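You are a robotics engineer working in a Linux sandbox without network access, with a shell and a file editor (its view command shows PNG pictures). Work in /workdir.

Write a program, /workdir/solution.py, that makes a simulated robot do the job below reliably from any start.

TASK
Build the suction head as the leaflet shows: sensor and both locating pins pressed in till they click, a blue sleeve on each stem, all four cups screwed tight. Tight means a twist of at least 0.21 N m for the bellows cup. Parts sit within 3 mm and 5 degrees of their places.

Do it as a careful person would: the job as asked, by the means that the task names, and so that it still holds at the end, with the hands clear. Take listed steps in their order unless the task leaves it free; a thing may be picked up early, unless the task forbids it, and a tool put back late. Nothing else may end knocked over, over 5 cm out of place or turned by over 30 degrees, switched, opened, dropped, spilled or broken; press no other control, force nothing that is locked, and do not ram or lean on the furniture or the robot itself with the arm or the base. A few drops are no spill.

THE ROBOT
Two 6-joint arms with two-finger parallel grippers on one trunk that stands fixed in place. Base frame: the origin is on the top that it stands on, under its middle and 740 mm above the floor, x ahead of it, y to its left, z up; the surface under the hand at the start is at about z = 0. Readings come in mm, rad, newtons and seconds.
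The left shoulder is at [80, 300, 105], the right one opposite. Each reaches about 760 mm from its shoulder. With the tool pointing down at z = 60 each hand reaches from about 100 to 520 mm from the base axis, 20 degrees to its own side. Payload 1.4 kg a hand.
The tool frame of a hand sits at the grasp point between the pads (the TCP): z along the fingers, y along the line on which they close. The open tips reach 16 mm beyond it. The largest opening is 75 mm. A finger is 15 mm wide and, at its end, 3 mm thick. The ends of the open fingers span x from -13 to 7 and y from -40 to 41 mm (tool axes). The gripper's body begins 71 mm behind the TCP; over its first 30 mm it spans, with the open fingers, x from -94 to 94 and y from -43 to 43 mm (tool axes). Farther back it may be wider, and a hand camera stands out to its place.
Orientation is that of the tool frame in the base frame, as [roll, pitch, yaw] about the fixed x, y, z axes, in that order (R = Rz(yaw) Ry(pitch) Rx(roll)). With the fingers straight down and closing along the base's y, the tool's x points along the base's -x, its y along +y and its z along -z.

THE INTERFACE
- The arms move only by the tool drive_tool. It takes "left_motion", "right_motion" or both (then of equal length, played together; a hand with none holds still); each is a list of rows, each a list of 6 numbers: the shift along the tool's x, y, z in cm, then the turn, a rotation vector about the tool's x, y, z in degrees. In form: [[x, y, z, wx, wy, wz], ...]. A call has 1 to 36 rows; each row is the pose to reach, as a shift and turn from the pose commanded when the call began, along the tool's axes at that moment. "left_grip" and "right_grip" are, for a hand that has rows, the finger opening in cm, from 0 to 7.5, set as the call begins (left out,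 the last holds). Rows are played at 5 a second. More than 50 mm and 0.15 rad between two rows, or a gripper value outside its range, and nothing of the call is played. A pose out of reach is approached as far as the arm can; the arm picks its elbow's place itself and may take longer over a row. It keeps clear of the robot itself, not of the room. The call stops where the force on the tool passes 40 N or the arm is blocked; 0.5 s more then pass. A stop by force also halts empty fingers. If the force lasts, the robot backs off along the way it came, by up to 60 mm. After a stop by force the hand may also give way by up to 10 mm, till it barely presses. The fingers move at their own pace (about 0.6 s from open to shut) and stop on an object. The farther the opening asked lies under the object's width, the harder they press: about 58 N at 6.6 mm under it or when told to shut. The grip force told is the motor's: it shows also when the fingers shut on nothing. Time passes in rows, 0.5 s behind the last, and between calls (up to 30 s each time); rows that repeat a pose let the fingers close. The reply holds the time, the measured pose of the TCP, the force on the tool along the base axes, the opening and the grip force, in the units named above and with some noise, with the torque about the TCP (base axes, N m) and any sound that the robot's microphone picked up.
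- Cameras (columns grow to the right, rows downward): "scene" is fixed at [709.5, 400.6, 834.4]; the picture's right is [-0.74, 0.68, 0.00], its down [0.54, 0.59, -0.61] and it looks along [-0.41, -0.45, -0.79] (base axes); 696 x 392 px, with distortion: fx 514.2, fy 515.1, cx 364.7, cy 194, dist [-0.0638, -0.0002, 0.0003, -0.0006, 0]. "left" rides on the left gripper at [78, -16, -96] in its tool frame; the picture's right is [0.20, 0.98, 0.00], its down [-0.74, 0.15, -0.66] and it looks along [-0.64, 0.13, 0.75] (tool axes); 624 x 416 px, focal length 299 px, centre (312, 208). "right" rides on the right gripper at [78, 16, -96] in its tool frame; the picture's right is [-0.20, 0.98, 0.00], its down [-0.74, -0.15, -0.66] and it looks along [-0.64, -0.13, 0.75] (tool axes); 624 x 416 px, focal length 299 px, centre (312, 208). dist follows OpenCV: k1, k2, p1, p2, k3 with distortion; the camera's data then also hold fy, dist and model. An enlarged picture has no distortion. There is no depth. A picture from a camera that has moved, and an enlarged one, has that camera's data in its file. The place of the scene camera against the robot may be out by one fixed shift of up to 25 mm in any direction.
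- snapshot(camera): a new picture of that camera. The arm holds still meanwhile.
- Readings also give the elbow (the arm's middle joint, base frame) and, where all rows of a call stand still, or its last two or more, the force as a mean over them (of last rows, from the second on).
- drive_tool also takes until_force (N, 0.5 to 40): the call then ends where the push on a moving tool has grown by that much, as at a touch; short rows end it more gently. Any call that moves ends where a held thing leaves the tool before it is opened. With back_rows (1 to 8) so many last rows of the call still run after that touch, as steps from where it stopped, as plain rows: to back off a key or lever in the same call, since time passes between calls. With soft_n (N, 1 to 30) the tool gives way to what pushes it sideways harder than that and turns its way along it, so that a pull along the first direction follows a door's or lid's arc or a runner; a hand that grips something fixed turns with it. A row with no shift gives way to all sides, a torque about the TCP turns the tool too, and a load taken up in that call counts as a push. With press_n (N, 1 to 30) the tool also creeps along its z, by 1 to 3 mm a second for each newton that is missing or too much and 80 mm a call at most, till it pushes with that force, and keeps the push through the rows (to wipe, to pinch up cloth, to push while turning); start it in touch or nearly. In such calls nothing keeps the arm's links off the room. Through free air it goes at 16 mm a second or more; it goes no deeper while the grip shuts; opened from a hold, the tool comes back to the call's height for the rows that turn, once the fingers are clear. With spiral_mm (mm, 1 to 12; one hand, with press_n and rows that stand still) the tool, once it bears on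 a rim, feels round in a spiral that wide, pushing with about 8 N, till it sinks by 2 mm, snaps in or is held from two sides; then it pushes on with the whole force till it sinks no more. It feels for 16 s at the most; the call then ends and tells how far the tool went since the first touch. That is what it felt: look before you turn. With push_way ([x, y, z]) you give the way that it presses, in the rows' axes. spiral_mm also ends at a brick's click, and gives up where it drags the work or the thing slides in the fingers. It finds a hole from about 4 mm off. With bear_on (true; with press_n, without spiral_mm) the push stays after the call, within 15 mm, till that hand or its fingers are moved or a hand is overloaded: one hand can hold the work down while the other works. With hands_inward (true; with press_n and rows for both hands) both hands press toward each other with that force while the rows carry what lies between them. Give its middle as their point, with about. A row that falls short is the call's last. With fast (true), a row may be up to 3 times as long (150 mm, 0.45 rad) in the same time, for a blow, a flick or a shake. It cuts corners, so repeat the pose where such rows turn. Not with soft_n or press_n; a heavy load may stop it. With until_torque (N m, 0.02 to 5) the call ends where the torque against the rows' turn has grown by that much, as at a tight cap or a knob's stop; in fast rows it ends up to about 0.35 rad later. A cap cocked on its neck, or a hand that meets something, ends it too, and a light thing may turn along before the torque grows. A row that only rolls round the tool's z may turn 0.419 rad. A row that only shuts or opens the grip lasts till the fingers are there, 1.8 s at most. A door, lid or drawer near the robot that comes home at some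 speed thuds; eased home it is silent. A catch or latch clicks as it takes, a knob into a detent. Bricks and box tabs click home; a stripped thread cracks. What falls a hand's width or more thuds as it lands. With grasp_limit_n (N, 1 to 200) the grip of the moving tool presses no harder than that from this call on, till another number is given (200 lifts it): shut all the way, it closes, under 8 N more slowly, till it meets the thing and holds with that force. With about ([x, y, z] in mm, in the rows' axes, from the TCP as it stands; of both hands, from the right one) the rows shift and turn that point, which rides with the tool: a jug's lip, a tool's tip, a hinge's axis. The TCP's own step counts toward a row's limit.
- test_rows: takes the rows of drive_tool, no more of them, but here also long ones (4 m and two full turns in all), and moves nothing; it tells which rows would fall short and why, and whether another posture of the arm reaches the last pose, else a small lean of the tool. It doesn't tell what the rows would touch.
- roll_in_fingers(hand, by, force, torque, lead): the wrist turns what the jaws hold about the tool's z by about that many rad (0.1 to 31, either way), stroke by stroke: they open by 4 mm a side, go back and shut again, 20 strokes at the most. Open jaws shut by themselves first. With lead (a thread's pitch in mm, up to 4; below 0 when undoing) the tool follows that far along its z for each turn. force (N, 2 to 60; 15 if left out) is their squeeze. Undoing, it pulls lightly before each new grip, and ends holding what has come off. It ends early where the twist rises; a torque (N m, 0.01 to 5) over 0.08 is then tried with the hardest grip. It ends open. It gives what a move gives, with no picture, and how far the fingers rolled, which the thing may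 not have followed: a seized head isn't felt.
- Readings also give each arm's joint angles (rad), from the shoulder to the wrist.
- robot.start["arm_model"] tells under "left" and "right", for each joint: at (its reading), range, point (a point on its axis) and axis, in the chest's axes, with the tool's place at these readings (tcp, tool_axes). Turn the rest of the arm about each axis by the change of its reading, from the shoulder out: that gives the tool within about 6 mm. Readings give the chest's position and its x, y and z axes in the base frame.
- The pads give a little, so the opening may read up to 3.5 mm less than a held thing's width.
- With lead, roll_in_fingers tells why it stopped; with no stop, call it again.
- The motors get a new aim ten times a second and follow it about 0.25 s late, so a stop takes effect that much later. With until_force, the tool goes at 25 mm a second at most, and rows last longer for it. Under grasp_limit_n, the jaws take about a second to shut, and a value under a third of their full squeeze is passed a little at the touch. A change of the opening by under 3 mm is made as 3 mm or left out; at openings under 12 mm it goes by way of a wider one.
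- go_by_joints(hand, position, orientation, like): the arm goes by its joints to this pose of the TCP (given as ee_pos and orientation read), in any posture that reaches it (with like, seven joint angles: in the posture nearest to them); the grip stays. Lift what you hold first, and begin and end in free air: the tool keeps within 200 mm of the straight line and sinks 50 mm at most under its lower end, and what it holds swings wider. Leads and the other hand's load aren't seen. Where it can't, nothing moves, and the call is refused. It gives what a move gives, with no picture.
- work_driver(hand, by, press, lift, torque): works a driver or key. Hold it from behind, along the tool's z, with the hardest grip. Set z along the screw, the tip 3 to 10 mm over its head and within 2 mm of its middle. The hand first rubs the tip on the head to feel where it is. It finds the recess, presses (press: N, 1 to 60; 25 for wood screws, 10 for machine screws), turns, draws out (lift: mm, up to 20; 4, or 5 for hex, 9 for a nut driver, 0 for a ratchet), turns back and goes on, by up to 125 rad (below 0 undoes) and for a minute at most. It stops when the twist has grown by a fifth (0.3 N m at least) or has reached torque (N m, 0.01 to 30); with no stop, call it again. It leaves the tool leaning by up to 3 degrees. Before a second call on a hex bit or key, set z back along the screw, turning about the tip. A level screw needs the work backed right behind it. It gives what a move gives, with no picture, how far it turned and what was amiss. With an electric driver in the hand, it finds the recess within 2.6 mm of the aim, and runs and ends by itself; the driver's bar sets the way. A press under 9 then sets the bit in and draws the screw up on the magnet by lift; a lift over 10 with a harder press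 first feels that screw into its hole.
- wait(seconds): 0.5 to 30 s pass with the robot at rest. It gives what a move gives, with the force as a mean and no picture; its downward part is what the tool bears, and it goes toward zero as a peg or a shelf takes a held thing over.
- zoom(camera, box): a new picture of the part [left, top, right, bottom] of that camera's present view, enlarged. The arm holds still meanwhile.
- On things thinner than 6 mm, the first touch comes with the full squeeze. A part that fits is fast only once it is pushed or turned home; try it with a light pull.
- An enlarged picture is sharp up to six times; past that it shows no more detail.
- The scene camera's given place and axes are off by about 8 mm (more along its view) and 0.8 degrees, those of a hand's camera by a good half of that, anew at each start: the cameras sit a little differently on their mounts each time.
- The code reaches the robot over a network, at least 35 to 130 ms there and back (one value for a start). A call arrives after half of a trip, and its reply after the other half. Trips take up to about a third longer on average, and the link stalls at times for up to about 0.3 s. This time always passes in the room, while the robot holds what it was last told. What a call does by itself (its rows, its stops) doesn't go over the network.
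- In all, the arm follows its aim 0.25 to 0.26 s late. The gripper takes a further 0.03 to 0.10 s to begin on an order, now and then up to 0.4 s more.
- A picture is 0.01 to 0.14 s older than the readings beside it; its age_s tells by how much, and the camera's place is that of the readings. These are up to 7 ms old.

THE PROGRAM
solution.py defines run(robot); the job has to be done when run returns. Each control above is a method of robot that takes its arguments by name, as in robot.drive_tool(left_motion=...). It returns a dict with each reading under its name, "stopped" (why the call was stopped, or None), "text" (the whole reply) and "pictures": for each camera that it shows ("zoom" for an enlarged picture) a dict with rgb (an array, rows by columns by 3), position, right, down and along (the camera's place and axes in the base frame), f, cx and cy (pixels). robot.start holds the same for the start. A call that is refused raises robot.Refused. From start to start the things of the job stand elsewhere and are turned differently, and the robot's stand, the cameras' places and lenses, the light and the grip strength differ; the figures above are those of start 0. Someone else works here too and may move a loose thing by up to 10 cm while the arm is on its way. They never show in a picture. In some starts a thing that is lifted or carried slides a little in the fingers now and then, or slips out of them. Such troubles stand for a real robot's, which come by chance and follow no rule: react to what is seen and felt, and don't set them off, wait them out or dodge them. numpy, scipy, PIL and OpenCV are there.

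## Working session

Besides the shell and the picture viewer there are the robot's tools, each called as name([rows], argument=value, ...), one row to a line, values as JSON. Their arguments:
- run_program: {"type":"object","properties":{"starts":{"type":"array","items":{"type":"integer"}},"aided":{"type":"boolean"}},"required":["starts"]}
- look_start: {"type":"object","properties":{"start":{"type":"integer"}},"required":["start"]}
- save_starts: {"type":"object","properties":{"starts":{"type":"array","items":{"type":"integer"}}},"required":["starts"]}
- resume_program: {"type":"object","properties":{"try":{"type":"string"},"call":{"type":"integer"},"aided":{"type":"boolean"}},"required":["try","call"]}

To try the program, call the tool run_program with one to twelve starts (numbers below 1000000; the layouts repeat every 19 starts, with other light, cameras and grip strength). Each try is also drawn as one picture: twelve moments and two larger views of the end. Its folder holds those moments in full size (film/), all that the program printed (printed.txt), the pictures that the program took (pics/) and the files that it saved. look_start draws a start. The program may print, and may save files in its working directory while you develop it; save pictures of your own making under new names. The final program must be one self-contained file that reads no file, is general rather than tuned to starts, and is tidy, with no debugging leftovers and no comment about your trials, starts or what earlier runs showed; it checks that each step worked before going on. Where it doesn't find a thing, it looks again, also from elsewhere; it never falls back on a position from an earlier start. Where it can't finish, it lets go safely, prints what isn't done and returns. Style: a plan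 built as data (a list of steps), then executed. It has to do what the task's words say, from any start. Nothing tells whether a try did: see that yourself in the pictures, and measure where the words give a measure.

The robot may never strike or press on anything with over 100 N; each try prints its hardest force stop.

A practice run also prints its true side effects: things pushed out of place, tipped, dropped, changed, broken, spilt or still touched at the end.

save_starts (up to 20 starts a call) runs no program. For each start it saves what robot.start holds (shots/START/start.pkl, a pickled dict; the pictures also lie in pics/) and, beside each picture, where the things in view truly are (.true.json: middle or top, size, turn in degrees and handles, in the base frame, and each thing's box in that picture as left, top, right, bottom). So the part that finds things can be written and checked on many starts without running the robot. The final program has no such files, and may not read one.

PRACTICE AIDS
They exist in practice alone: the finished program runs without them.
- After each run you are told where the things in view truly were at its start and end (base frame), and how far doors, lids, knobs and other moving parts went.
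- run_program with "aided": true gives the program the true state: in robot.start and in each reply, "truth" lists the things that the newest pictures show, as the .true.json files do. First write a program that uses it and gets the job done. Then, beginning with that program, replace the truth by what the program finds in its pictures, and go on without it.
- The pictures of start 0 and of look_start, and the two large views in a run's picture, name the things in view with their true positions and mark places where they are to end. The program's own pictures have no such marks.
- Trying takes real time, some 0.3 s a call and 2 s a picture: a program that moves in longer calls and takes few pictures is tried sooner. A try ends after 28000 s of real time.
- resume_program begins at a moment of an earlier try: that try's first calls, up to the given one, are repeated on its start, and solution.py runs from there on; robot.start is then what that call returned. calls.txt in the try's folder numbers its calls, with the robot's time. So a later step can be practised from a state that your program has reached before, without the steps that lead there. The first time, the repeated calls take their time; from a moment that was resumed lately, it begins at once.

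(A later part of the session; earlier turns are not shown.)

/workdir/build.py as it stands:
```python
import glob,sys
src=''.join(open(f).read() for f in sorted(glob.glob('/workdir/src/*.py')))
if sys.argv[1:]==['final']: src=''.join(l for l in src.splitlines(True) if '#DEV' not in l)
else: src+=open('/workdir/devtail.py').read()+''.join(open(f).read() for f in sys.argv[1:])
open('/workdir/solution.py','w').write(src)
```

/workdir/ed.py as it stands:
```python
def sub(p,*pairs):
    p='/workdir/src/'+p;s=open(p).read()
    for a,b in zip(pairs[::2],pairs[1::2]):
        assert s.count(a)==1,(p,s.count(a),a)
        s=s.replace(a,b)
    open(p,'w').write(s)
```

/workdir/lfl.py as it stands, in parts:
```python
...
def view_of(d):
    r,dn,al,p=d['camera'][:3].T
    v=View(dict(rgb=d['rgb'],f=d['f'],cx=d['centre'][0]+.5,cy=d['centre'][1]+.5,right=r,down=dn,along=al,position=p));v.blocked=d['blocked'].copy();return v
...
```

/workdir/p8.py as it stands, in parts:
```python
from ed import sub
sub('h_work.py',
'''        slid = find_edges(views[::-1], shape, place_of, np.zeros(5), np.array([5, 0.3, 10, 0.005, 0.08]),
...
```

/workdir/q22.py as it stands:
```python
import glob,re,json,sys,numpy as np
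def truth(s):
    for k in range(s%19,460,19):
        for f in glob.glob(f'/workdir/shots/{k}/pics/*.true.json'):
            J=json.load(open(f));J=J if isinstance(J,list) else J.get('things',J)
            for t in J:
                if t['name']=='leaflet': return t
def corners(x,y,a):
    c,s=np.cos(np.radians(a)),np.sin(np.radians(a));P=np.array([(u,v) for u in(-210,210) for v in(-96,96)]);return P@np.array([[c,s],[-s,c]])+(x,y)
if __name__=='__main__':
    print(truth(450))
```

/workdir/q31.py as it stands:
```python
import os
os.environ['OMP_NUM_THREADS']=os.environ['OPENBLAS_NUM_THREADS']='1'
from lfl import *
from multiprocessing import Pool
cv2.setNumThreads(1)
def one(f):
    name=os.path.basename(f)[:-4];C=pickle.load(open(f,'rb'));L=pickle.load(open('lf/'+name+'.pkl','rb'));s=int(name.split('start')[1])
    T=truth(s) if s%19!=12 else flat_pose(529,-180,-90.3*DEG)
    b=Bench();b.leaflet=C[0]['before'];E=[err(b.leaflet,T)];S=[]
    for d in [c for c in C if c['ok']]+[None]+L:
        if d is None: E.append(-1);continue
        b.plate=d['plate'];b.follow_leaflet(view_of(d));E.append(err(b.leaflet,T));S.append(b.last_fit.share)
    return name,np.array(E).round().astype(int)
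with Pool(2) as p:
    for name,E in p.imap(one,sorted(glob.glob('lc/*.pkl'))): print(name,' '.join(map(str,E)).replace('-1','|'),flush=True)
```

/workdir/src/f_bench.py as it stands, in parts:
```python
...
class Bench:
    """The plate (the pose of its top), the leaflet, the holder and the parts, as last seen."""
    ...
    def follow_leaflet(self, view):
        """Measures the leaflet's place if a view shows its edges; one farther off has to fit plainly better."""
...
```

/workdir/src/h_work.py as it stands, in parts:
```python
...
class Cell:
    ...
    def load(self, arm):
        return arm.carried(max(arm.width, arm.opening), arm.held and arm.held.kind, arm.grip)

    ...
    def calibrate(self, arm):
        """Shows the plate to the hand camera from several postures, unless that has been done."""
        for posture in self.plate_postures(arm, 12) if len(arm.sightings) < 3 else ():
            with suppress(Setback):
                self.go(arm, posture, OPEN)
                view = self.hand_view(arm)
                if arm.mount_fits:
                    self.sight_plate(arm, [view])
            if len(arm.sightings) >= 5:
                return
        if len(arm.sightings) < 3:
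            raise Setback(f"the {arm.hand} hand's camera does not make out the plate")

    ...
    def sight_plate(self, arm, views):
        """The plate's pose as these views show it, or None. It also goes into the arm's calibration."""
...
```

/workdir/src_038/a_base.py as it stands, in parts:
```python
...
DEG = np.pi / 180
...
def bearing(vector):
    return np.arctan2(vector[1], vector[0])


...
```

```bash
cd /workdir && python - <<'E'
import ed
ed.sub('h_work.py', '''                if arm.mount_fits:
                    self.sight_plate(arm, [view])
''', '''                if arm.mount_fits and self.sight_plate(arm, [view]) is not None and self.bench.doubt:
                    self.bench.follow_leaflet(view)
''')
E
sed -i "s#L=pickle.load(open('lf/'+name+'.pkl','rb'))#L=pickle.load(open('lf/'+name+'.pkl','rb')) if os.path.exists('lf/'+name+'.pkl') else []#" q31.py; ls lc | wc -l; nproc; time timeout 560 python q31.py
```

```text
49
2
033_start101 36 18 6 6 6 6 | 9 5 5
033_start217 17 17 17 6 6 6 | 6 2 2
033_start224 20 19 2 4 5 4 | 2 2 2
033_start232 52 52 5 3 3 2 | 7 7 7
033_start255 75 75 9 3 6 8 | 5 5 5
033_start263 8 8 6 6 6 3 | 5 3 3
033_start265 28 14 5 5 9 9 | 9 5 5
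033_start270 79 79 8 5 5 2 |
033_start271 31 4 4 10 10 10 | 10 8 8
033_start289 35 17 7 5 7 7 | 4 5 5
033_start308 53 5 3 3 3 3 | 4
035_start101 36 16 4 4 4 4 | 8 4 4 4 4 4 4 4 4 4 4 4 4
035_start232 52 52 6 2 2 3 | 8 7 7 7 6 7 6 7 7 7 7 7 7 7 7 7
035_start255 75 75 10 3 4 6 | 3 4 4 4 4 4 4 4 4 4 4 4 4
035_start400 7 10 10 4 4 4 | 4 3 4 3 4 3 3 4 3 4 3 4 3
035_start401 40 40 6 11 5 6 | 8 9 9 9 9 9 9 9 9 9 9 9 9 9
035_start402 13 19 9 9 16 16 | 10 8 8 7 8 8 8 8 7 7 8 8 7
035_start403 29 5 2 4 4 4 | 4 6 6 6 5 6 6 6 6 6 6 6 5 6
035_start404 33 7 7 7 4 4 | 7 8 8 8 8 7 7 7 8 8 8 7 7 8
035_start405 7 17 17 10 9 9 | 3 4 5 4 4 5 5 4 5 4 4 4 4 4 4 4
035_start406 17 12 12 6 4 4 | 4 1 1 1 1 1 0 1 1 0 1 1 0 0 1
035_start407 19 16 10 12 12 7 | 10 10 10 10 10 10 10 10 10 10 10 10 10
035_start408 25 15 7 7 7 7 | 7 3 3 3 3 4 4 4 3 3 3 3 4 3
036_start6 33 15 9 4 4 1 | 5 3 3
037_start409 27 3 2 4 4 4 | 3 3 3
037_start410 2 6 4 4 4 4 | 7 10 10
037_start411 76 75 72 72 72 69 | 70 69 69
037_start412 21 12 3 2 2 2 | 2 0 0
037_start413 26 5 3 1 3 2 | 2 2 2
037_start414 23 21 4 2 3 3 | 5 2 2
037_start415 34 13 8 4 2 3 | 4 6 6
037_start416 12 10 5 5 6 6 | 2 2 1
037_start417 65 14 2 4 3 4 | 3 6 6
037_start418 15 15 13 13 13 8 | 6 5 5
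037_start419 10 5 5 5 5 5 | 7 5 5
037_start420 19 16 16 10 10 2 | 4 5 5
038_start421 25 19 8 9 15 15 | 7 8 9
038_start422 25 25 2 6 7 2 | 5 4 5
038_start423 9 6 6 6 6 6 | 7 11 11
038_start424 26 16 4 4 10 10 | 8 4 4
038_start425 28 13 6 3 3 7 | 6 2 2
038_start426 20 15 4 4 4 9 | 4 6 6
038_start427 25 9 5 5 5 5 | 4 1 1
038_start428 33 5 5 3 2 3 | 3 2 2
038_start429 18 9 4 16 16 16 | 8 10 10
038_start430 66 72 73 72 73 73 | 70 70 70
038_start431 11 9 3 6 2 4 | 2 2 2
038_start432 32 5 2 3 3 3 | 2 2 2
042_start450 31 15 6 6 6 6 | 2 4
real	1m41.011s
user	3m3.564s
sys	0m12.223s
```

```bash
cd /workdir && cat lfl.py && cat > q32.py <<'E'
from lfl import *
for name in ('037_start411','038_start430'):
    C=pickle.load(open('lc/'+name+'.pkl','rb'));L=pickle.load(open('lf/'+name+'.pkl','rb'))
    b=Bench();b.leaflet=C[0]['before'];print(name,b.leaflet[:2,3],bearing(b.leaflet[:,0])/DEG)
    for d in [c for c in C if c['ok']]+L:
        b.plate=d['plate'];b.follow_leaflet(view_of(d));print('  ',b.leaflet[:2,3].round(),round(bearing(b.leaflet[:,0])/DEG,1),round(b.last_fit.share,2),b.last_fit.count, b.plate[:2,3].round())
E
python q32.py; ls runs/ | grep -E "start(12|31|411|430|449|107)$"; grep -h -i leaflet shots/12/*.true.json | head; ls shots/12 shots/12/pics
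```

```text
import glob,pickle,sys,numpy as np,cv2
from q22 import truth as _t,corners
G={}
exec(''.join(open(f).read() for f in sorted(glob.glob('/workdir/src/*.py'))),G);G['log']=lambda *a,**k:None
globals().update({k:v for k,v in G.items() if not k.startswith('__')})
np.set_printoptions(precision=2,suppress=True,linewidth=200)
def truth(s):
    t=_t(s) or dict(centre=[582,-183],yaw=-94);return flat_pose(*t['centre'][:2],t['yaw']*DEG)
def view_of(d):
    r,dn,al,p=d['camera'][:3].T
    v=View(dict(rgb=d['rgb'],f=d['f'],cx=d['centre'][0]+.5,cy=d['centre'][1]+.5,right=r,down=dn,along=al,position=p));v.blocked=d['blocked'].copy();return v
def data():
    for f in sorted(glob.glob('/workdir/lf/*.pkl')):
        s=int(f.split('_start')[1][:-4]);yield f[12:-4],truth(s),pickle.load(open(f,'rb'))
def err(a,b): return norm(apply(a,LEAFLET_CORNERS)-apply(b,LEAFLET_CORNERS)).max()
037_start411 [ 590. -144.] -91.50000000000001
   [ 586. -142.] -91.8 0.73 266 [ 368. -240.]
   [ 587. -140.] -90.8 0.93 237 [ 368. -239.]
   [ 587. -140.] -90.8 0.68 135 [ 368. -240.]
   [ 587. -140.] -90.8 0.65 149 [ 368. -239.]
   [ 583. -137.] -90.2 0.7 217 [ 367. -239.]
   [ 582. -136.] -90.0 0.85 322 [ 367. -239.]
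   [ 582. -137.] -90.3 0.93 665 [ 367. -239.]
   [ 582. -137.] -90.3 0.93 662 [ 367. -239.]
038_start430 [ 590. -172.] -91.50000000000001
   [ 585. -142.] -91.4 0.8 352 [ 368. -241.]
   [ 586. -140.] -91.0 0.9 215 [ 368. -240.]
   [ 584. -134.] -90.1 0.96 182 [ 368. -240.]
   [ 582. -132.] -89.9 0.69 211 [ 367. -240.]
   [ 582. -132.] -89.9 0.68 154 [ 367. -240.]
   [ 581. -136.] -89.9 0.84 338 [ 367. -240.]
   [ 582. -135.] -90.1 0.94 726 [ 367. -240.]
   [ 582. -135.] -90.1 0.95 728 [ 367. -240.]
018_start12
019_start12
020_start12
021_start12
021_start31
024_start107
037_start411
038_start430
040_start449
shots/12:
pics
start.pkl

shots/12/pics:
000_left.json
000_left.png
000_left.true.json
000_right.json
000_right.png
000_right.true.json
000_scene.json
000_scene.png
000_scene.true.jsongrep: shots/12/*.true.json: No such file or directory
```

```bash
cd /workdir && python build.py final && python lint.py && wc -l solution.py && diff final_040.py solution.py
```

```text
undefined []
unused ['run']
unknown attrs []
lines 2445 long 0
2445 solution.py
226,231c226,234
< BOARD = pose((0, -96.5, 0), turn("x", np.arctan2(265, 134.5)))
< BOARD_HEIGHT = 297
< DRAWINGS = [(-147, 198, 80, 34, 1.0), (-49, 198, 80, 34, 0.5), (49, 198, 80, 34, 0.5), (148, 198, 80, 34, 0.5),
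<             (-148, 42, 70, 30, 0.3), (-25, 55, 100, 40, 0.7), (121, 66, 126, 83, 1.0)]
< LEAFLET_FACES = [((1, 0, 0), 210), ((-1, 0, 0), 210), ((0, -0.892, 0.452), 86), ((0, 0.976, 0.217), 94), (UP, 265)]
< LEAFLET_CORNERS = np.array([(x, y, z) for x in (-210, 210) for y, z in ((-96.5, 0), (38, 265), (96.5, 0))])
---
> # The leaflet's sheet leans on a stand; each drawing is its middle and size on the sheet, and how orange it is.
> SHEET = pose((0, -98, 0), turn("x", 60 * DEG)) @ pose((0, 155, 0))
> DRAWINGS = [(-152, 50, 80, 34, 1.0), (-52, 36, 80, 34, 0.5), (49, 36, 80, 34, 0.5), (149, 36, 80, 34, 0.5),
>             (-151, -107, 70, 30, 0.3), (-25, -95, 100, 40, 0.7), (119, -86, 125, 78, 1.0)]
> LEAFLET = Group([(Slab(210, 151, 0, []), SHEET),
>                  (Slab(62.6, 39.2, 0, [((0.68 * x, 0.68 * y), 9.5) for x, y in STEM_PLACES]),
>                   SHEET @ pose((119, -86, 0)))])
> LEAFLET_FACES = [((1, 0, 0), 210), ((-1, 0, 0), 210), ((0, -0.866, 0.5), 85), ((0, 0.989, 0.147), 96), (UP, 266)]
> LEAFLET_CORNERS = np.array([(x, y, z) for x in (-210, 210) for y, z in ((-97, 0), (56, 266), (97, 0))])
712c715
<         points = patch(200, 138, 0, 17) + (0, BOARD_HEIGHT / 2, 0)
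---
>         points = patch(200, 138, 0, 17)
715,716c718,719
<         board, mat = apply(BOARD, points).round(3), self.shown(self.mat)
<         return [(self.shown(self.orange), board, 6 * (tint - 0.25)), (mat, board, -2.0),
---
>         sheet, mat = apply(SHEET, points).round(3), self.shown(self.mat)
>         return [(self.shown(self.orange), sheet, 6 * (tint - 0.25)), (mat, sheet, -2.0),
911c914,918
<         """Places the leaflet anew from a view that shows much of it."""
---
>         """Measures the leaflet's place if a view shows its edges; one farther off has to fit plainly better."""
>         def fitted(place, reach):
>             return find_edges([view], LEAFLET, lambda x: inverse(view.camera) @ place @ flat_pose(*x), np.zeros(3),
>                               np.array([reach, reach, reach / 250]), grid((reach, 3), (reach, 3), (reach / 200, 0.015)))
> 
913c920,924
<         self.leaflet = self.followed(view, Colours(view).leaflet_marks(), self.leaflet, 12, 0.3, 0.03)
---
>         rough = self.followed(view, Colours(view).leaflet_marks(), self.leaflet, 12, 0.3, 0.03)
>         near, far = fitted(self.leaflet, 3), max(fitted(self.leaflet, 30), fitted(rough, 30), key=lambda f: f.count)
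>         fit = far if far.count > 1.2 * near.count else near
>         if fit.share > 0.62 and fit.count > 180:
>             self.leaflet = view.camera @ fit.place
1513a1525,1526
>             for view in views:
>                 self.bench.follow_leaflet(view)
1625,1626c1638,1639
<                 if arm.mount_fits:
<                     self.sight_plate(arm, [view])
---
>                 if arm.mount_fits and self.sight_plate(arm, [view]) is not None and self.bench.doubt:
>                     self.bench.follow_leaflet(view)
```

run_program(starts=[450,457,458,459,460,461,462,463,464,465,466,467])

```text
start 450: the program ran to its end; ended at 1440 s after 730 calls; force stops 0; side effects: none; picture: runs/047_start450/film.png
truly, at the start (base frame, mm): spacer sleeve middle [201.0, -177.0, 11.0], turned -70.0 degrees; spacer sleeve middle [249.0, -192.0, 11.0], turned -12.0 degrees; spacer sleeve middle [308.0, -381.0, 11.0], turned -26.0 degrees; spacer sleeve middle [500.0, -329.0, 11.0], turned -42.0 degrees; bellows cup middle [151.0, -199.0, 19.0], turned -117.0 degrees; bellows cup middle [120.0, -88.0, 19.0], turned -133.0 degrees; bellows cup middle [460.0, -494.0, 19.0], turned -172.0 degrees; bellows cup middle [543.0, -447.0, 19.0], turned -140.0 degrees; locating pin middle [581.0, -270.0, 37.0], turned -131.0 degrees; locating pin middle [664.0, -342.0, 37.0], turned -131.0 degrees; part sensor middle [623.0, -306.0, 36.0], turned -131.0 degrees; leaflet middle [433.0, -17.0, 133.0], turned -32.0 degrees
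truly, at the end (base frame, mm): spacer sleeve middle [337.0, -119.0, 69.0], turned -66.0 degrees; spacer sleeve middle [432.0, -215.0, 69.0], turned 3.0 degrees; spacer sleeve middle [285.0, -170.0, 69.0], turned 38.0 degrees; spacer sleeve middle [381.0, -266.0, 69.0], turned -41.0 degrees; bellows cup middle [286.0, -170.0, 98.0], turned -3.0 degrees; bellows cup middle [337.0, -119.0, 98.0], turned -156.0 degrees; bellows cup middle [382.0, -266.0, 98.0], turned 139.0 degrees; bellows cup middle [433.0, -215.0, 98.0], turned -53.0 degrees; locating pin middle [330.0, -222.0, 75.0], turned -90.0 degrees; locating pin middle [389.0, -162.0, 75.0], turned -172.0 degrees; part sensor middle [359.0, -192.0, 74.0], turned -103.0 degrees; leaflet middle [433.0, -17.0, 133.0], turned -32.0 degrees; pin holder middle [622.0, -306.0, 10.0], turned -41.0 degrees
Trying again to find the plate and the parts: the right hand's camera does not make out the plate.
Trying again to slide sleeve 1 on: the sleeve is no longer under the fingers.
The suction head is built.

start 457: the program ran to its end; ended at 1181 s after 648 calls; force stops 0; side effects: none; picture: runs/047_start457/film.png
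truly, at the start (base frame, mm): spacer sleeve middle [245.0, -185.0, 11.0], turned -81.0 degrees; spacer sleeve middle [172.0, -136.0, 11.0], turned -111.0 degrees; spacer sleeve middle [320.0, -530.0, 11.0], turned -102.0 degrees; spacer sleeve middle [255.0, -426.0, 11.0], turned -53.0 degrees; bellows cup middle [366.0, -139.0, 19.0], turned 153.0 degrees; bellows cup middle [379.0, 14.0, 19.0], turned 179.0 degrees; bellows cup middle [177.0, -436.0, 19.0], turned -159.0 degrees; bellows cup middle [211.0, -547.0, 19.0], turned 164.0 degrees; locating pin middle [418.0, -363.0, 37.0], turned 162.0 degrees; locating pin middle [384.0, -468.0, 37.0], turned 162.0 degrees; part sensor middle [401.0, -416.0, 36.0], turned 162.0 degrees; pin holder middle [401.0, -416.0, 10.0], turned -108.0 degrees
truly, at the end (base frame, mm): spacer sleeve middle [354.0, -358.0, 69.0], turned 167.0 degrees; spacer sleeve middle [354.0, -222.0, 69.0], turned -140.0 degrees; spacer sleeve middle [281.0, -222.0, 69.0], turned -29.0 degrees; spacer sleeve middle [281.0, -358.0, 69.0], turned 4.0 degrees; bellows cup middle [282.0, -222.0, 98.0], turned -121.0 degrees; bellows cup middle [354.0, -358.0, 98.0], turned -142.0 degrees; bellows cup middle [282.0, -358.0, 98.0], turned -120.0 degrees; bellows cup middle [354.0, -222.0, 98.0], turned -55.0 degrees; locating pin middle [360.0, -290.0, 75.0], turned -135.0 degrees; locating pin middle [276.0, -290.0, 75.0], turned -53.0 degrees; part sensor middle [318.0, -290.0, 74.0], turned -162.0 degrees; pin holder middle [401.0, -416.0, 10.0], turned -108.0 degrees
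The suction head is built.

start 458: the program ran to its end; ended at 1344 s after 726 calls; force stops 0; side effects: none; picture: runs/047_start458/film.png
truly, at the start (base frame, mm): spacer sleeve middle [222.0, -119.0, 11.0], turned -46.0 degrees; spacer sleeve middle [286.0, -8.0, 11.0], turned -46.0 degrees; spacer sleeve middle [368.0, -359.0, 11.0], turned -51.0 degrees; spacer sleeve middle [434.0, -344.0, 11.0], turned -47.0 degrees; bellows cup middle [65.0, -66.0, 19.0], turned -127.0 degrees; bellows cup middle [200.0, 16.0, 19.0], turned -150.0 degrees; bellows cup middle [415.0, -467.0, 19.0], turned -100.0 degrees; bellows cup middle [570.0, -404.0, 19.0], turned -159.0 degrees; locating pin middle [490.0, -239.0, 37.0], turned -133.0 degrees; locating pin middle [570.0, -313.0, 37.0], turned -133.0 degrees; part sensor middle [530.0, -276.0, 36.0], turned -133.0 degrees; leaflet middle [490.0, 12.0, 133.0], turned -49.0 degrees
truly, at the end (base frame, mm): spacer sleeve middle [382.0, -265.0, 69.0], turned -156.0 degrees; spacer sleeve middle [433.0, -215.0, 69.0], turned 105.0 degrees; spacer sleeve middle [337.0, -119.0, 69.0], turned 14.0 degrees; spacer sleeve middle [285.0, -170.0, 69.0], turned 2.0 degrees; bellows cup middle [337.0, -119.0, 98.0], turned 31.0 degrees; bellows cup middle [382.0, -266.0, 98.0], turned 92.0 degrees; bellows cup middle [286.0, -170.0, 98.0], turned 52.0 degrees; bellows cup middle [433.0, -215.0, 98.0], turned -87.0 degrees; locating pin middle [329.0, -222.0, 75.0], turned 154.0 degrees; locating pin middle [389.0, -162.0, 75.0], turned -145.0 degrees; part sensor middle [359.0, -192.0, 74.0], turned -5.0 degrees; leaflet middle [490.0, 12.0, 133.0], turned -49.0 degrees; pin holder middle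 [530.0, -276.0, 10.0], turned -43.0 degrees
Trying again to slide sleeve 2 on: the right arm stopped: stopped in row 6 (right hand): the held thing left the tool; the commanded pose is now the measured one.
Trying again to screw cup 2 tight: the fingers do not get down round the cup.
The suction head is built.

start 459: the program ran to its end; ended at 1294 s after 667 calls; force stops 0; side effects: none; picture: runs/047_start459/film.png
truly, at the start (base frame, mm): spacer sleeve middle [232.0, 283.0, 11.0], turned -150.0 degrees; spacer sleeve middle [436.0, 216.0, 11.0], turned -102.0 degrees; spacer sleeve middle [79.0, -10.0, 11.0], turned -109.0 degrees; spacer sleeve middle [188.0, 51.0, 11.0], turned -109.0 degrees; bellows cup middle [309.0, 311.0, 19.0], turned 148.0 degrees; bellows cup middle [454.0, 311.0, 19.0], turned 109.0 degrees; bellows cup middle [60.0, -147.0, 19.0], turned 116.0 degrees; bellows cup middle [93.0, -92.0, 19.0], turned 131.0 degrees; locating pin middle [298.0, -79.0, 37.0], turned 125.0 degrees; locating pin middle [208.0, -142.0, 37.0], turned 125.0 degrees; part sensor middle [253.0, -111.0, 36.0], turned 125.0 degrees; pin holder middle [253.0, -111.0, 10.0], turned -145.0 degrees; leaflet middle [578.0, 48.0, 133.0], turned -123.0 degrees
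truly, at the end (base frame, mm): spacer sleeve middle [229.0, 42.0, 69.0], turned 171.0 degrees; spacer sleeve middle [279.0, -9.0, 69.0], turned -93.0 degrees; bellows cup middle [376.0, 88.0, 98.0], turned -156.0 degrees; bellows cup middle [325.0, 139.0, 98.0], turned 171.0 degrees; bellows cup middle [280.0, -8.0, 98.0], turned -136.0 degrees; bellows cup middle [229.0, 42.0, 98.0], turned 82.0 degrees; locating pin middle [273.0, 94.0, 75.0], turned 175.0 degrees; locating pin middle [332.0, 35.0, 75.0], turned -59.0 degrees; part sensor middle [303.0, 65.0, 74.0], turned 47.0 degrees; pin holder middle [252.0, -110.0, 10.0], turned -145.0 degrees
The locating pin has slid by 27 mm in the fingers.
The suction head is built.

start 460: the program ran to its end; ended at 1435 s after 766 calls; force stops 0; side effects: none; picture: runs/047_start460/film.png
truly, at the start (base frame, mm): spacer sleeve middle [307.0, 236.0, 11.0], turned -95.0 degrees; spacer sleeve middle [338.0, 291.0, 11.0], turned -123.0 degrees; spacer sleeve middle [105.0, -21.0, 11.0], turned -86.0 degrees; spacer sleeve middle [235.0, 20.0, 11.0], turned -50.0 degrees; bellows cup middle [251.0, 243.0, 19.0], turned 142.0 degrees; bellows cup middle [426.0, 267.0, 19.0], turned -165.0 degrees; bellows cup middle [294.0, -210.0, 19.0], turned -169.0 degrees; bellows cup middle [212.0, -161.0, 19.0], turned -148.0 degrees; locating pin middle [430.0, -124.0, 37.0], turned 150.0 degrees; locating pin middle [374.0, -219.0, 37.0], turned 150.0 degrees; part sensor middle [402.0, -171.0, 36.0], turned 150.0 degrees; pin holder middle [402.0, -171.0, 10.0], turned -120.0 degrees; leaflet middle [566.0, 223.0, 133.0], turned -90.0 degrees
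truly, at the end (base frame, mm): spacer sleeve middle [354.0, 42.0, 69.0], turned 44.0 degrees; spacer sleeve middle [282.0, 42.0, 69.0], turned 70.0 degrees; bellows cup middle [354.0, 178.0, 98.0], turned 145.0 degrees; bellows cup middle [282.0, 42.0, 98.0], turned 86.0 degrees; bellows cup middle [354.0, 42.0, 98.0], turned -104.0 degrees; bellows cup middle [282.0, 178.0, 98.0], turned -110.0 degrees; locating pin middle [360.0, 110.0, 75.0], turned -155.0 degrees; locating pin middle [276.0, 110.0, 75.0], turned 170.0 degrees; part sensor middle [318.0, 110.0, 74.0], turned 151.0 degrees; pin holder middle [401.0, -171.0, 10.0], turned -120.0 degrees; leaflet middle [566.0, 223.0, 133.0], turned -90.0 degrees
The suction head is built.

start 461: the program ran to its end; ended at 1307 s after 725 calls; force stops 0; side effects: none; picture: runs/047_start461/film.png
truly, at the start (base frame, mm): spacer sleeve middle [115.0, -125.0, 11.0], turned -23.0 degrees; spacer sleeve middle [371.0, -52.0, 11.0], turned -48.0 degrees; spacer sleeve middle [320.0, -431.0, 11.0], turned -51.0 degrees; bellows cup middle [52.0, -77.0, 19.0], turned -101.0 degrees; bellows cup middle [381.0, -412.0, 19.0], turned -113.0 degrees; bellows cup middle [474.0, -448.0, 19.0], turned -168.0 degrees; locating pin middle [553.0, -276.0, 37.0], turned -149.0 degrees; locating pin middle [609.0, -371.0, 37.0], turned -149.0 degrees; part sensor middle [581.0, -324.0, 36.0], turned -149.0 degrees; leaflet middle [548.0, -19.0, 133.0], turned -44.0 degrees
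truly, at the end (base frame, mm): spacer sleeve middle [285.0, -169.0, 69.0], turned -55.0 degrees; spacer sleeve middle [381.0, -266.0, 69.0], turned -14.0 degrees; spacer sleeve middle [336.0, -119.0, 69.0], turned 57.0 degrees; spacer sleeve middle [432.0, -215.0, 69.0], turned -66.0 degrees; bellows cup middle [382.0, -266.0, 98.0], turned -81.0 degrees; bellows cup middle [433.0, -215.0, 98.0], turned -57.0 degrees; bellows cup middle [286.0, -170.0, 98.0], turned 32.0 degrees; bellows cup middle [337.0, -119.0, 98.0], turned -74.0 degrees; locating pin middle [329.0, -222.0, 75.0], turned -134.0 degrees; locating pin middle [389.0, -163.0, 75.0], turned 162.0 degrees; part sensor middle [359.0, -192.0, 74.0], turned -87.0 degrees; leaflet middle [548.0, -19.0, 133.0], turned -44.0 degrees; pin holder middle [581.0, -323.0, 10.0], turned -59.0 degrees
The suction head is built.

start 462: the program ran to its end; ended at 1316 s after 692 calls; force stops 0; side effects: none; picture: runs/047_start462/film.png
truly, at the start (base frame, mm): spacer sleeve middle [273.0, -99.0, 11.0], turned -34.0 degrees; spacer sleeve middle [360.0, -63.0, 11.0], turned -21.0 degrees; spacer sleeve middle [377.0, -381.0, 11.0], turned -45.0 degrees; spacer sleeve middle [445.0, -405.0, 11.0], turned -19.0 degrees; bellows cup middle [231.0, 4.0, 19.0], turned -97.0 degrees; bellows cup middle [70.0, -73.0, 19.0], turned -151.0 degrees; bellows cup middle [463.0, -456.0, 19.0], turned -140.0 degrees; bellows cup middle [525.0, -422.0, 19.0], turned -144.0 degrees; locating pin middle [520.0, -202.0, 37.0], turned -134.0 degrees; locating pin middle [599.0, -279.0, 37.0], turned -134.0 degrees; part sensor middle [559.0, -241.0, 36.0], turned -134.0 degrees; pin holder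 middle [559.0, -241.0, 10.0], turned -44.0 degrees; leaflet middle [503.0, 33.0, 133.0], turned -47.0 degrees
truly, at the end (base frame, mm): spacer sleeve middle [432.0, -215.0, 69.0], turned 118.0 degrees; spacer sleeve middle [382.0, -265.0, 69.0], turned -105.0 degrees; spacer sleeve middle [286.0, -170.0, 69.0], turned 14.0 degrees; spacer sleeve middle [336.0, -118.0, 69.0], turned -19.0 degrees; bellows cup middle [286.0, -170.0, 98.0], turned -8.0 degrees; bellows cup middle [382.0, -266.0, 98.0], turned -134.0 degrees; bellows cup middle [337.0, -119.0, 98.0], turned 58.0 degrees; bellows cup middle [433.0, -215.0, 98.0], turned -62.0 degrees; locating pin middle [329.0, -222.0, 75.0], turned -3.0 degrees; locating pin middle [388.0, -163.0, 75.0], turned 146.0 degrees; part sensor middle [359.0, -192.0, 74.0], turned -94.0 degrees; leaflet middle [503.0, 33.0, 133.0], turned -47.0 degrees
The suction head is built.

start 463: the program ran to its end; ended at 1685 s after 1023 calls; force stops 0; side effects: none; picture: runs/047_start463/film.png
truly, at the start (base frame, mm): spacer sleeve middle [201.0, -129.0, 11.0], turned -42.0 degrees; spacer sleeve middle [139.0, -178.0, 11.0], turned -29.0 degrees; spacer sleeve middle [314.0, -334.0, 11.0], turned -45.0 degrees; spacer sleeve middle [456.0, -367.0, 11.0], turned -17.0 degrees; bellows cup middle [211.0, 18.0, 19.0], turned -136.0 degrees; bellows cup middle [91.0, -41.0, 19.0], turned -154.0 degrees; bellows cup middle [367.0, -420.0, 19.0], turned -138.0 degrees; bellows cup middle [517.0, -451.0, 19.0], turned -105.0 degrees; locating pin middle [485.0, -225.0, 37.0], turned -139.0 degrees; locating pin middle [557.0, -308.0, 37.0], turned -139.0 degrees; part sensor middle [521.0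, -266.0, 36.0], turned -139.0 degrees; leaflet middle [502.0, 9.0, 133.0], turned -36.0 degrees
truly, at the end (base frame, mm): spacer sleeve middle [336.0, -119.0, 69.0], turned -75.0 degrees; spacer sleeve middle [433.0, -214.0, 69.0], turned -116.0 degrees; spacer sleeve middle [382.0, -265.0, 69.0], turned 22.0 degrees; spacer sleeve middle [285.0, -169.0, 69.0], turned 30.0 degrees; bellows cup middle [337.0, -119.0, 98.0], turned -94.0 degrees; bellows cup middle [382.0, -266.0, 98.0], turned -159.0 degrees; bellows cup middle [286.0, -170.0, 98.0], turned 9.0 degrees; bellows cup middle [433.0, -215.0, 98.0], turned -110.0 degrees; locating pin middle [329.0, -222.0, 75.0], turned 135.0 degrees; locating pin middle [389.0, -162.0, 75.0], turned -44.0 degrees; part sensor middle [359.0, -192.0, 74.0], turned 1.0 degrees; pin holder middle [521.0, -267.0, 10.0], turned -49.0 degrees; leaflet middle [502.0, 9.0, 133.0], turned -36.0 degrees
The locating pin has slid by 17 mm in the fingers.
The locating pin has slid by 3 mm in the fingers.
Trying again to press locating pin 2 in: the locating pin is not home on its seat.
Trying again to press locating pin 2 in: the locating pin is not as it was.
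Trying again to press locating pin 2 in: the locating pin is not as it was.
Trying again to press locating pin 2 in: the locating pin is not as it was.
Trying again to press locating pin 2 in: the locating pin is not as it was.
Trying again to press locating pin 2 in: something holds the right hand back.
Trying again to press locating pin 2 in: the locating pin is not as it was.
The suction head is built.

start 464: the program ran to its end; ended at 1221 s after 657 calls; force stops 0; side effects: none; picture: runs/047_start464/film.png
truly, at the start (base frame, mm): spacer sleeve middle [251.0, -24.0, 11.0], turned -82.0 degrees; spacer sleeve middle [319.0, -12.0, 11.0], turned -61.0 degrees; spacer sleeve middle [376.0, -442.0, 11.0], turned -26.0 degrees; spacer sleeve middle [398.0, -361.0, 11.0], turned -8.0 degrees; bellows cup middle [127.0, -66.0, 19.0], turned -119.0 degrees; bellows cup middle [158.0, -196.0, 19.0], turned -109.0 degrees; bellows cup middle [425.0, -483.0, 19.0], turned -104.0 degrees; bellows cup middle [570.0, -387.0, 19.0], turned -152.0 degrees; locating pin middle [487.0, -178.0, 37.0], turned -151.0 degrees; locating pin middle [540.0, -274.0, 37.0], turned -151.0 degrees; part sensor middle [513.0, -226.0, 36.0], turned -151.0 degrees; leaflet middle [560.0, 0.0, 133.0], turned -46.0 degrees
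truly, at the end (base frame, mm): spacer sleeve middle [336.0, -119.0, 69.0], turned -121.0 degrees; spacer sleeve middle [382.0, -266.0, 69.0], turned -155.0 degrees; spacer sleeve middle [432.0, -215.0, 69.0], turned -148.0 degrees; spacer sleeve middle [285.0, -170.0, 69.0], turned 43.0 degrees; bellows cup middle [286.0, -170.0, 98.0], turned -69.0 degrees; bellows cup middle [382.0, -266.0, 98.0], turned -102.0 degrees; bellows cup middle [337.0, -119.0, 98.0], turned 54.0 degrees; bellows cup middle [433.0, -215.0, 98.0], turned -81.0 degrees; locating pin middle [329.0, -222.0, 75.0], turned 24.0 degrees; locating pin middle [389.0, -163.0, 75.0], turned -15.0 degrees; part sensor middle [359.0, -192.0, 74.0], turned 115.0 degrees; leaflet middle [560.0, 0.0, 133.0], turned -46.0 degrees; pin holder middle [511.0, -226.0, 10.0], turned -60.0 degrees
The suction head is built.

start 465: the program ran to its end; ended at 1282 s after 680 calls; force stops 0; side effects: none; picture: runs/047_start465/film.png
truly, at the start (base frame, mm): spacer sleeve middle [226.0, -154.0, 11.0], turned -63.0 degrees; spacer sleeve middle [322.0, -45.0, 11.0], turned -62.0 degrees; spacer sleeve middle [443.0, -289.0, 11.0], turned -78.0 degrees; spacer sleeve middle [417.0, -380.0, 11.0], turned -83.0 degrees; bellows cup middle [247.0, -29.0, 19.0], turned -117.0 degrees; bellows cup middle [128.0, 9.0, 19.0], turned -170.0 degrees; bellows cup middle [456.0, -435.0, 19.0], turned -163.0 degrees; bellows cup middle [553.0, -417.0, 19.0], turned -129.0 degrees; locating pin middle [509.0, -256.0, 37.0], turned -140.0 degrees; locating pin middle [580.0, -340.0, 37.0], turned -140.0 degrees; part sensor middle [544.0, -298.0, 36.0], turned -140.0 degrees; leaflet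 middle [586.0, -51.0, 133.0], turned -41.0 degrees
truly, at the end (base frame, mm): spacer sleeve middle [382.0, -265.0, 69.0], turned 151.0 degrees; spacer sleeve middle [336.0, -119.0, 69.0], turned -138.0 degrees; spacer sleeve middle [432.0, -215.0, 69.0], turned -75.0 degrees; spacer sleeve middle [285.0, -169.0, 69.0], turned -54.0 degrees; bellows cup middle [337.0, -119.0, 98.0], turned -51.0 degrees; bellows cup middle [286.0, -170.0, 98.0], turned -122.0 degrees; bellows cup middle [382.0, -266.0, 98.0], turned -105.0 degrees; bellows cup middle [433.0, -215.0, 98.0], turned -82.0 degrees; locating pin middle [329.0, -222.0, 75.0], turned -149.0 degrees; locating pin middle [389.0, -163.0, 75.0], turned -102.0 degrees; part sensor middle [359.0, -192.0, 74.0], turned -161.0 degrees; leaflet middle [586.0, -51.0, 133.0], turned -41.0 degrees; pin holder middle [544.0, -298.0, 10.0], turned -50.0 degrees
The suction head is built.

start 466: the program ran to its end; ended at 1524 s after 854 calls; force stops 0; side effects: none; picture: runs/047_start466/film.png
truly, at the start (base frame, mm): spacer sleeve middle [165.0, -223.0, 11.0], turned -25.0 degrees; spacer sleeve middle [251.0, -133.0, 11.0], turned -75.0 degrees; spacer sleeve middle [312.0, -317.0, 11.0], turned -71.0 degrees; spacer sleeve middle [430.0, -352.0, 11.0], turned -41.0 degrees; bellows cup middle [136.0, -69.0, 19.0], turned -113.0 degrees; bellows cup middle [69.0, -83.0, 19.0], turned -149.0 degrees; bellows cup middle [508.0, -450.0, 19.0], turned -113.0 degrees; bellows cup middle [572.0, -415.0, 19.0], turned -135.0 degrees; locating pin middle [509.0, -213.0, 37.0], turned -148.0 degrees; locating pin middle [567.0, -306.0, 37.0], turned -148.0 degrees; part sensor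 middle [538.0, -259.0, 36.0], turned -148.0 degrees; leaflet middle [535.0, 23.0, 133.0], turned -45.0 degrees
truly, at the end (base frame, mm): spacer sleeve middle [382.0, -265.0, 69.0], turned -21.0 degrees; spacer sleeve middle [432.0, -215.0, 69.0], turned 18.0 degrees; spacer sleeve middle [336.0, -118.0, 69.0], turned 8.0 degrees; spacer sleeve middle [286.0, -169.0, 69.0], turned 21.0 degrees; bellows cup middle [286.0, -170.0, 98.0], turned -60.0 degrees; bellows cup middle [337.0, -119.0, 98.0], turned -76.0 degrees; bellows cup middle [382.0, -266.0, 98.0], turned 50.0 degrees; bellows cup middle [433.0, -215.0, 98.0], turned -53.0 degrees; locating pin middle [328.0, -222.0, 75.0], turned -8.0 degrees; locating pin middle [388.0, -162.0, 75.0], turned -168.0 degrees; part sensor middle [359.0, -192.0, 74.0], turned -147.0 degrees; leaflet middle [535.0, 23.0, 133.0], turned -45.0 degrees; pin holder middle [538.0, -259.0, 10.0], turned -58.0 degrees
Trying again to press locating pin 1 in: the locating pin is not home on its seat.
Trying again to press locating pin 1 in: the locating pin is not home on its seat.
Trying again to slide sleeve 3 on: the right arm stopped: stopped in row 11 (right hand): the held thing left the tool; the commanded pose is now the measured one.
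The cup has slid by 8 mm in the fingers.
The suction head is built.

start 467: the program ran to its end; ended at 1232 s after 638 calls; force stops 0; side effects: none; picture: runs/047_start467/film.png
truly, at the start (base frame, mm): spacer sleeve middle [149.0, -120.0, 11.0], turned -73.0 degrees; spacer sleeve middle [307.0, -35.0, 11.0], turned -55.0 degrees; spacer sleeve middle [302.0, -394.0, 11.0], turned -73.0 degrees; spacer sleeve middle [342.0, -326.0, 11.0], turned -33.0 degrees; bellows cup middle [49.0, -129.0, 19.0], turned -123.0 degrees; bellows cup middle [114.0, -9.0, 19.0], turned -171.0 degrees; bellows cup middle [359.0, -447.0, 19.0], turned -147.0 degrees; bellows cup middle [530.0, -407.0, 19.0], turned -152.0 degrees; locating pin middle [489.0, -251.0, 37.0], turned -129.0 degrees; locating pin middle [574.0, -320.0, 37.0], turned -129.0 degrees; part sensor middle [531.0, -286.0, 36.0], turned -129.0 degrees; leaflet middle [558.0, -62.0, 133.0], turned -42.0 degrees
truly, at the end (base frame, mm): spacer sleeve middle [286.0, -169.0, 69.0], turned -96.0 degrees; spacer sleeve middle [381.0, -266.0, 69.0], turned -165.0 degrees; spacer sleeve middle [336.0, -119.0, 69.0], turned -48.0 degrees; spacer sleeve middle [432.0, -215.0, 69.0], turned 5.0 degrees; bellows cup middle [382.0, -266.0, 98.0], turned -152.0 degrees; bellows cup middle [337.0, -119.0, 98.0], turned -123.0 degrees; bellows cup middle [286.0, -170.0, 98.0], turned 8.0 degrees; bellows cup middle [433.0, -215.0, 98.0], turned 85.0 degrees; locating pin middle [329.0, -222.0, 75.0], turned 88.0 degrees; locating pin middle [388.0, -163.0, 76.0], turned -145.0 degrees; part sensor middle [359.0, -192.0, 74.0], turned 1.0 degrees; leaflet middle [558.0, -62.0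, 133.0], turned -42.0 degrees; pin holder middle [531.0, -286.0, 10.0], turned -39.0 degrees
The suction head is built.
```

```bash
cd /workdir && cp solution.py final_047.py && cp -r src src_047; ls runs/047_start467 && head -5 runs/047_start467/calls.txt && for s in 450 457 458 459 460 461 462 463 464 465 466 467; do echo $s $(grep -ci -E "snap|click" runs/047_start$s/calls.txt) $(grep -ci -E "thud|crack" runs/047_start$s/calls.txt); done; cat calls.py; cat endv.py
```

```text
calls.txt
film
film.png
pics
printed.txt
solution.py
1 0.1 s snapshot
2 7.7 s drive_tool
3 7.7 s snapshot
4 13.3 s drive_tool
5 13.5 s snapshot
450 139 0
457 109 0
458 125 0
459 111 0
460 131 0
461 125 0
462 123 0
463 227 0
464 112 0
465 111 0
466 158 0
467 107 0
import sys,pickle
exec(open('/workdir/dev.py').read())
st,rec=pickle.load(open(f'/workdir/runs/{sys.argv[1]}/rec.pkl','rb'))
for i in range(int(sys.argv[2]),int(sys.argv[3])+1):
    n,k,o=rec[i-1]
    if n=='drive_tool':
        h='left' if 'left_motion' in k else 'right';q=posture_of(h,tp(o,h))
        print(i,len(k[h+'_motion']),k.get(h+'_grip',''),np.array(k[h+'_motion'][-1]).round(1),'->',np.array(o[h+'_ee_pos']),q,np.array(o[h+'_contact_force']),o[h+'_width'],(o['stopped'] or '')[:70],o['text'].partition('heard')[2][:30].split('\n')[0])
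import glob,cv2,numpy as np,os,sys
rows=[]
for r in sys.argv[1:]:
    fs=sorted(glob.glob(f'runs/{r}/pics/*.png'),key=lambda f:int(os.path.basename(f).split('_')[0]))
    print(r,[os.path.basename(f) for f in fs[-3:]])
    ims=[cv2.resize(cv2.imread(f),(540,360)) for f in fs[-2:]]
    ims.append(cv2.resize(cv2.imread(sorted(glob.glob(f'runs/{r}/film/*.png'))[-1]),(540,360)))
    for im in ims: cv2.putText(im,r,(5,25),0,0.7,(0,255,255),2)
    rows.append(np.hstack(ims))
cv2.imwrite('v/end.png',np.vstack(rows))
```

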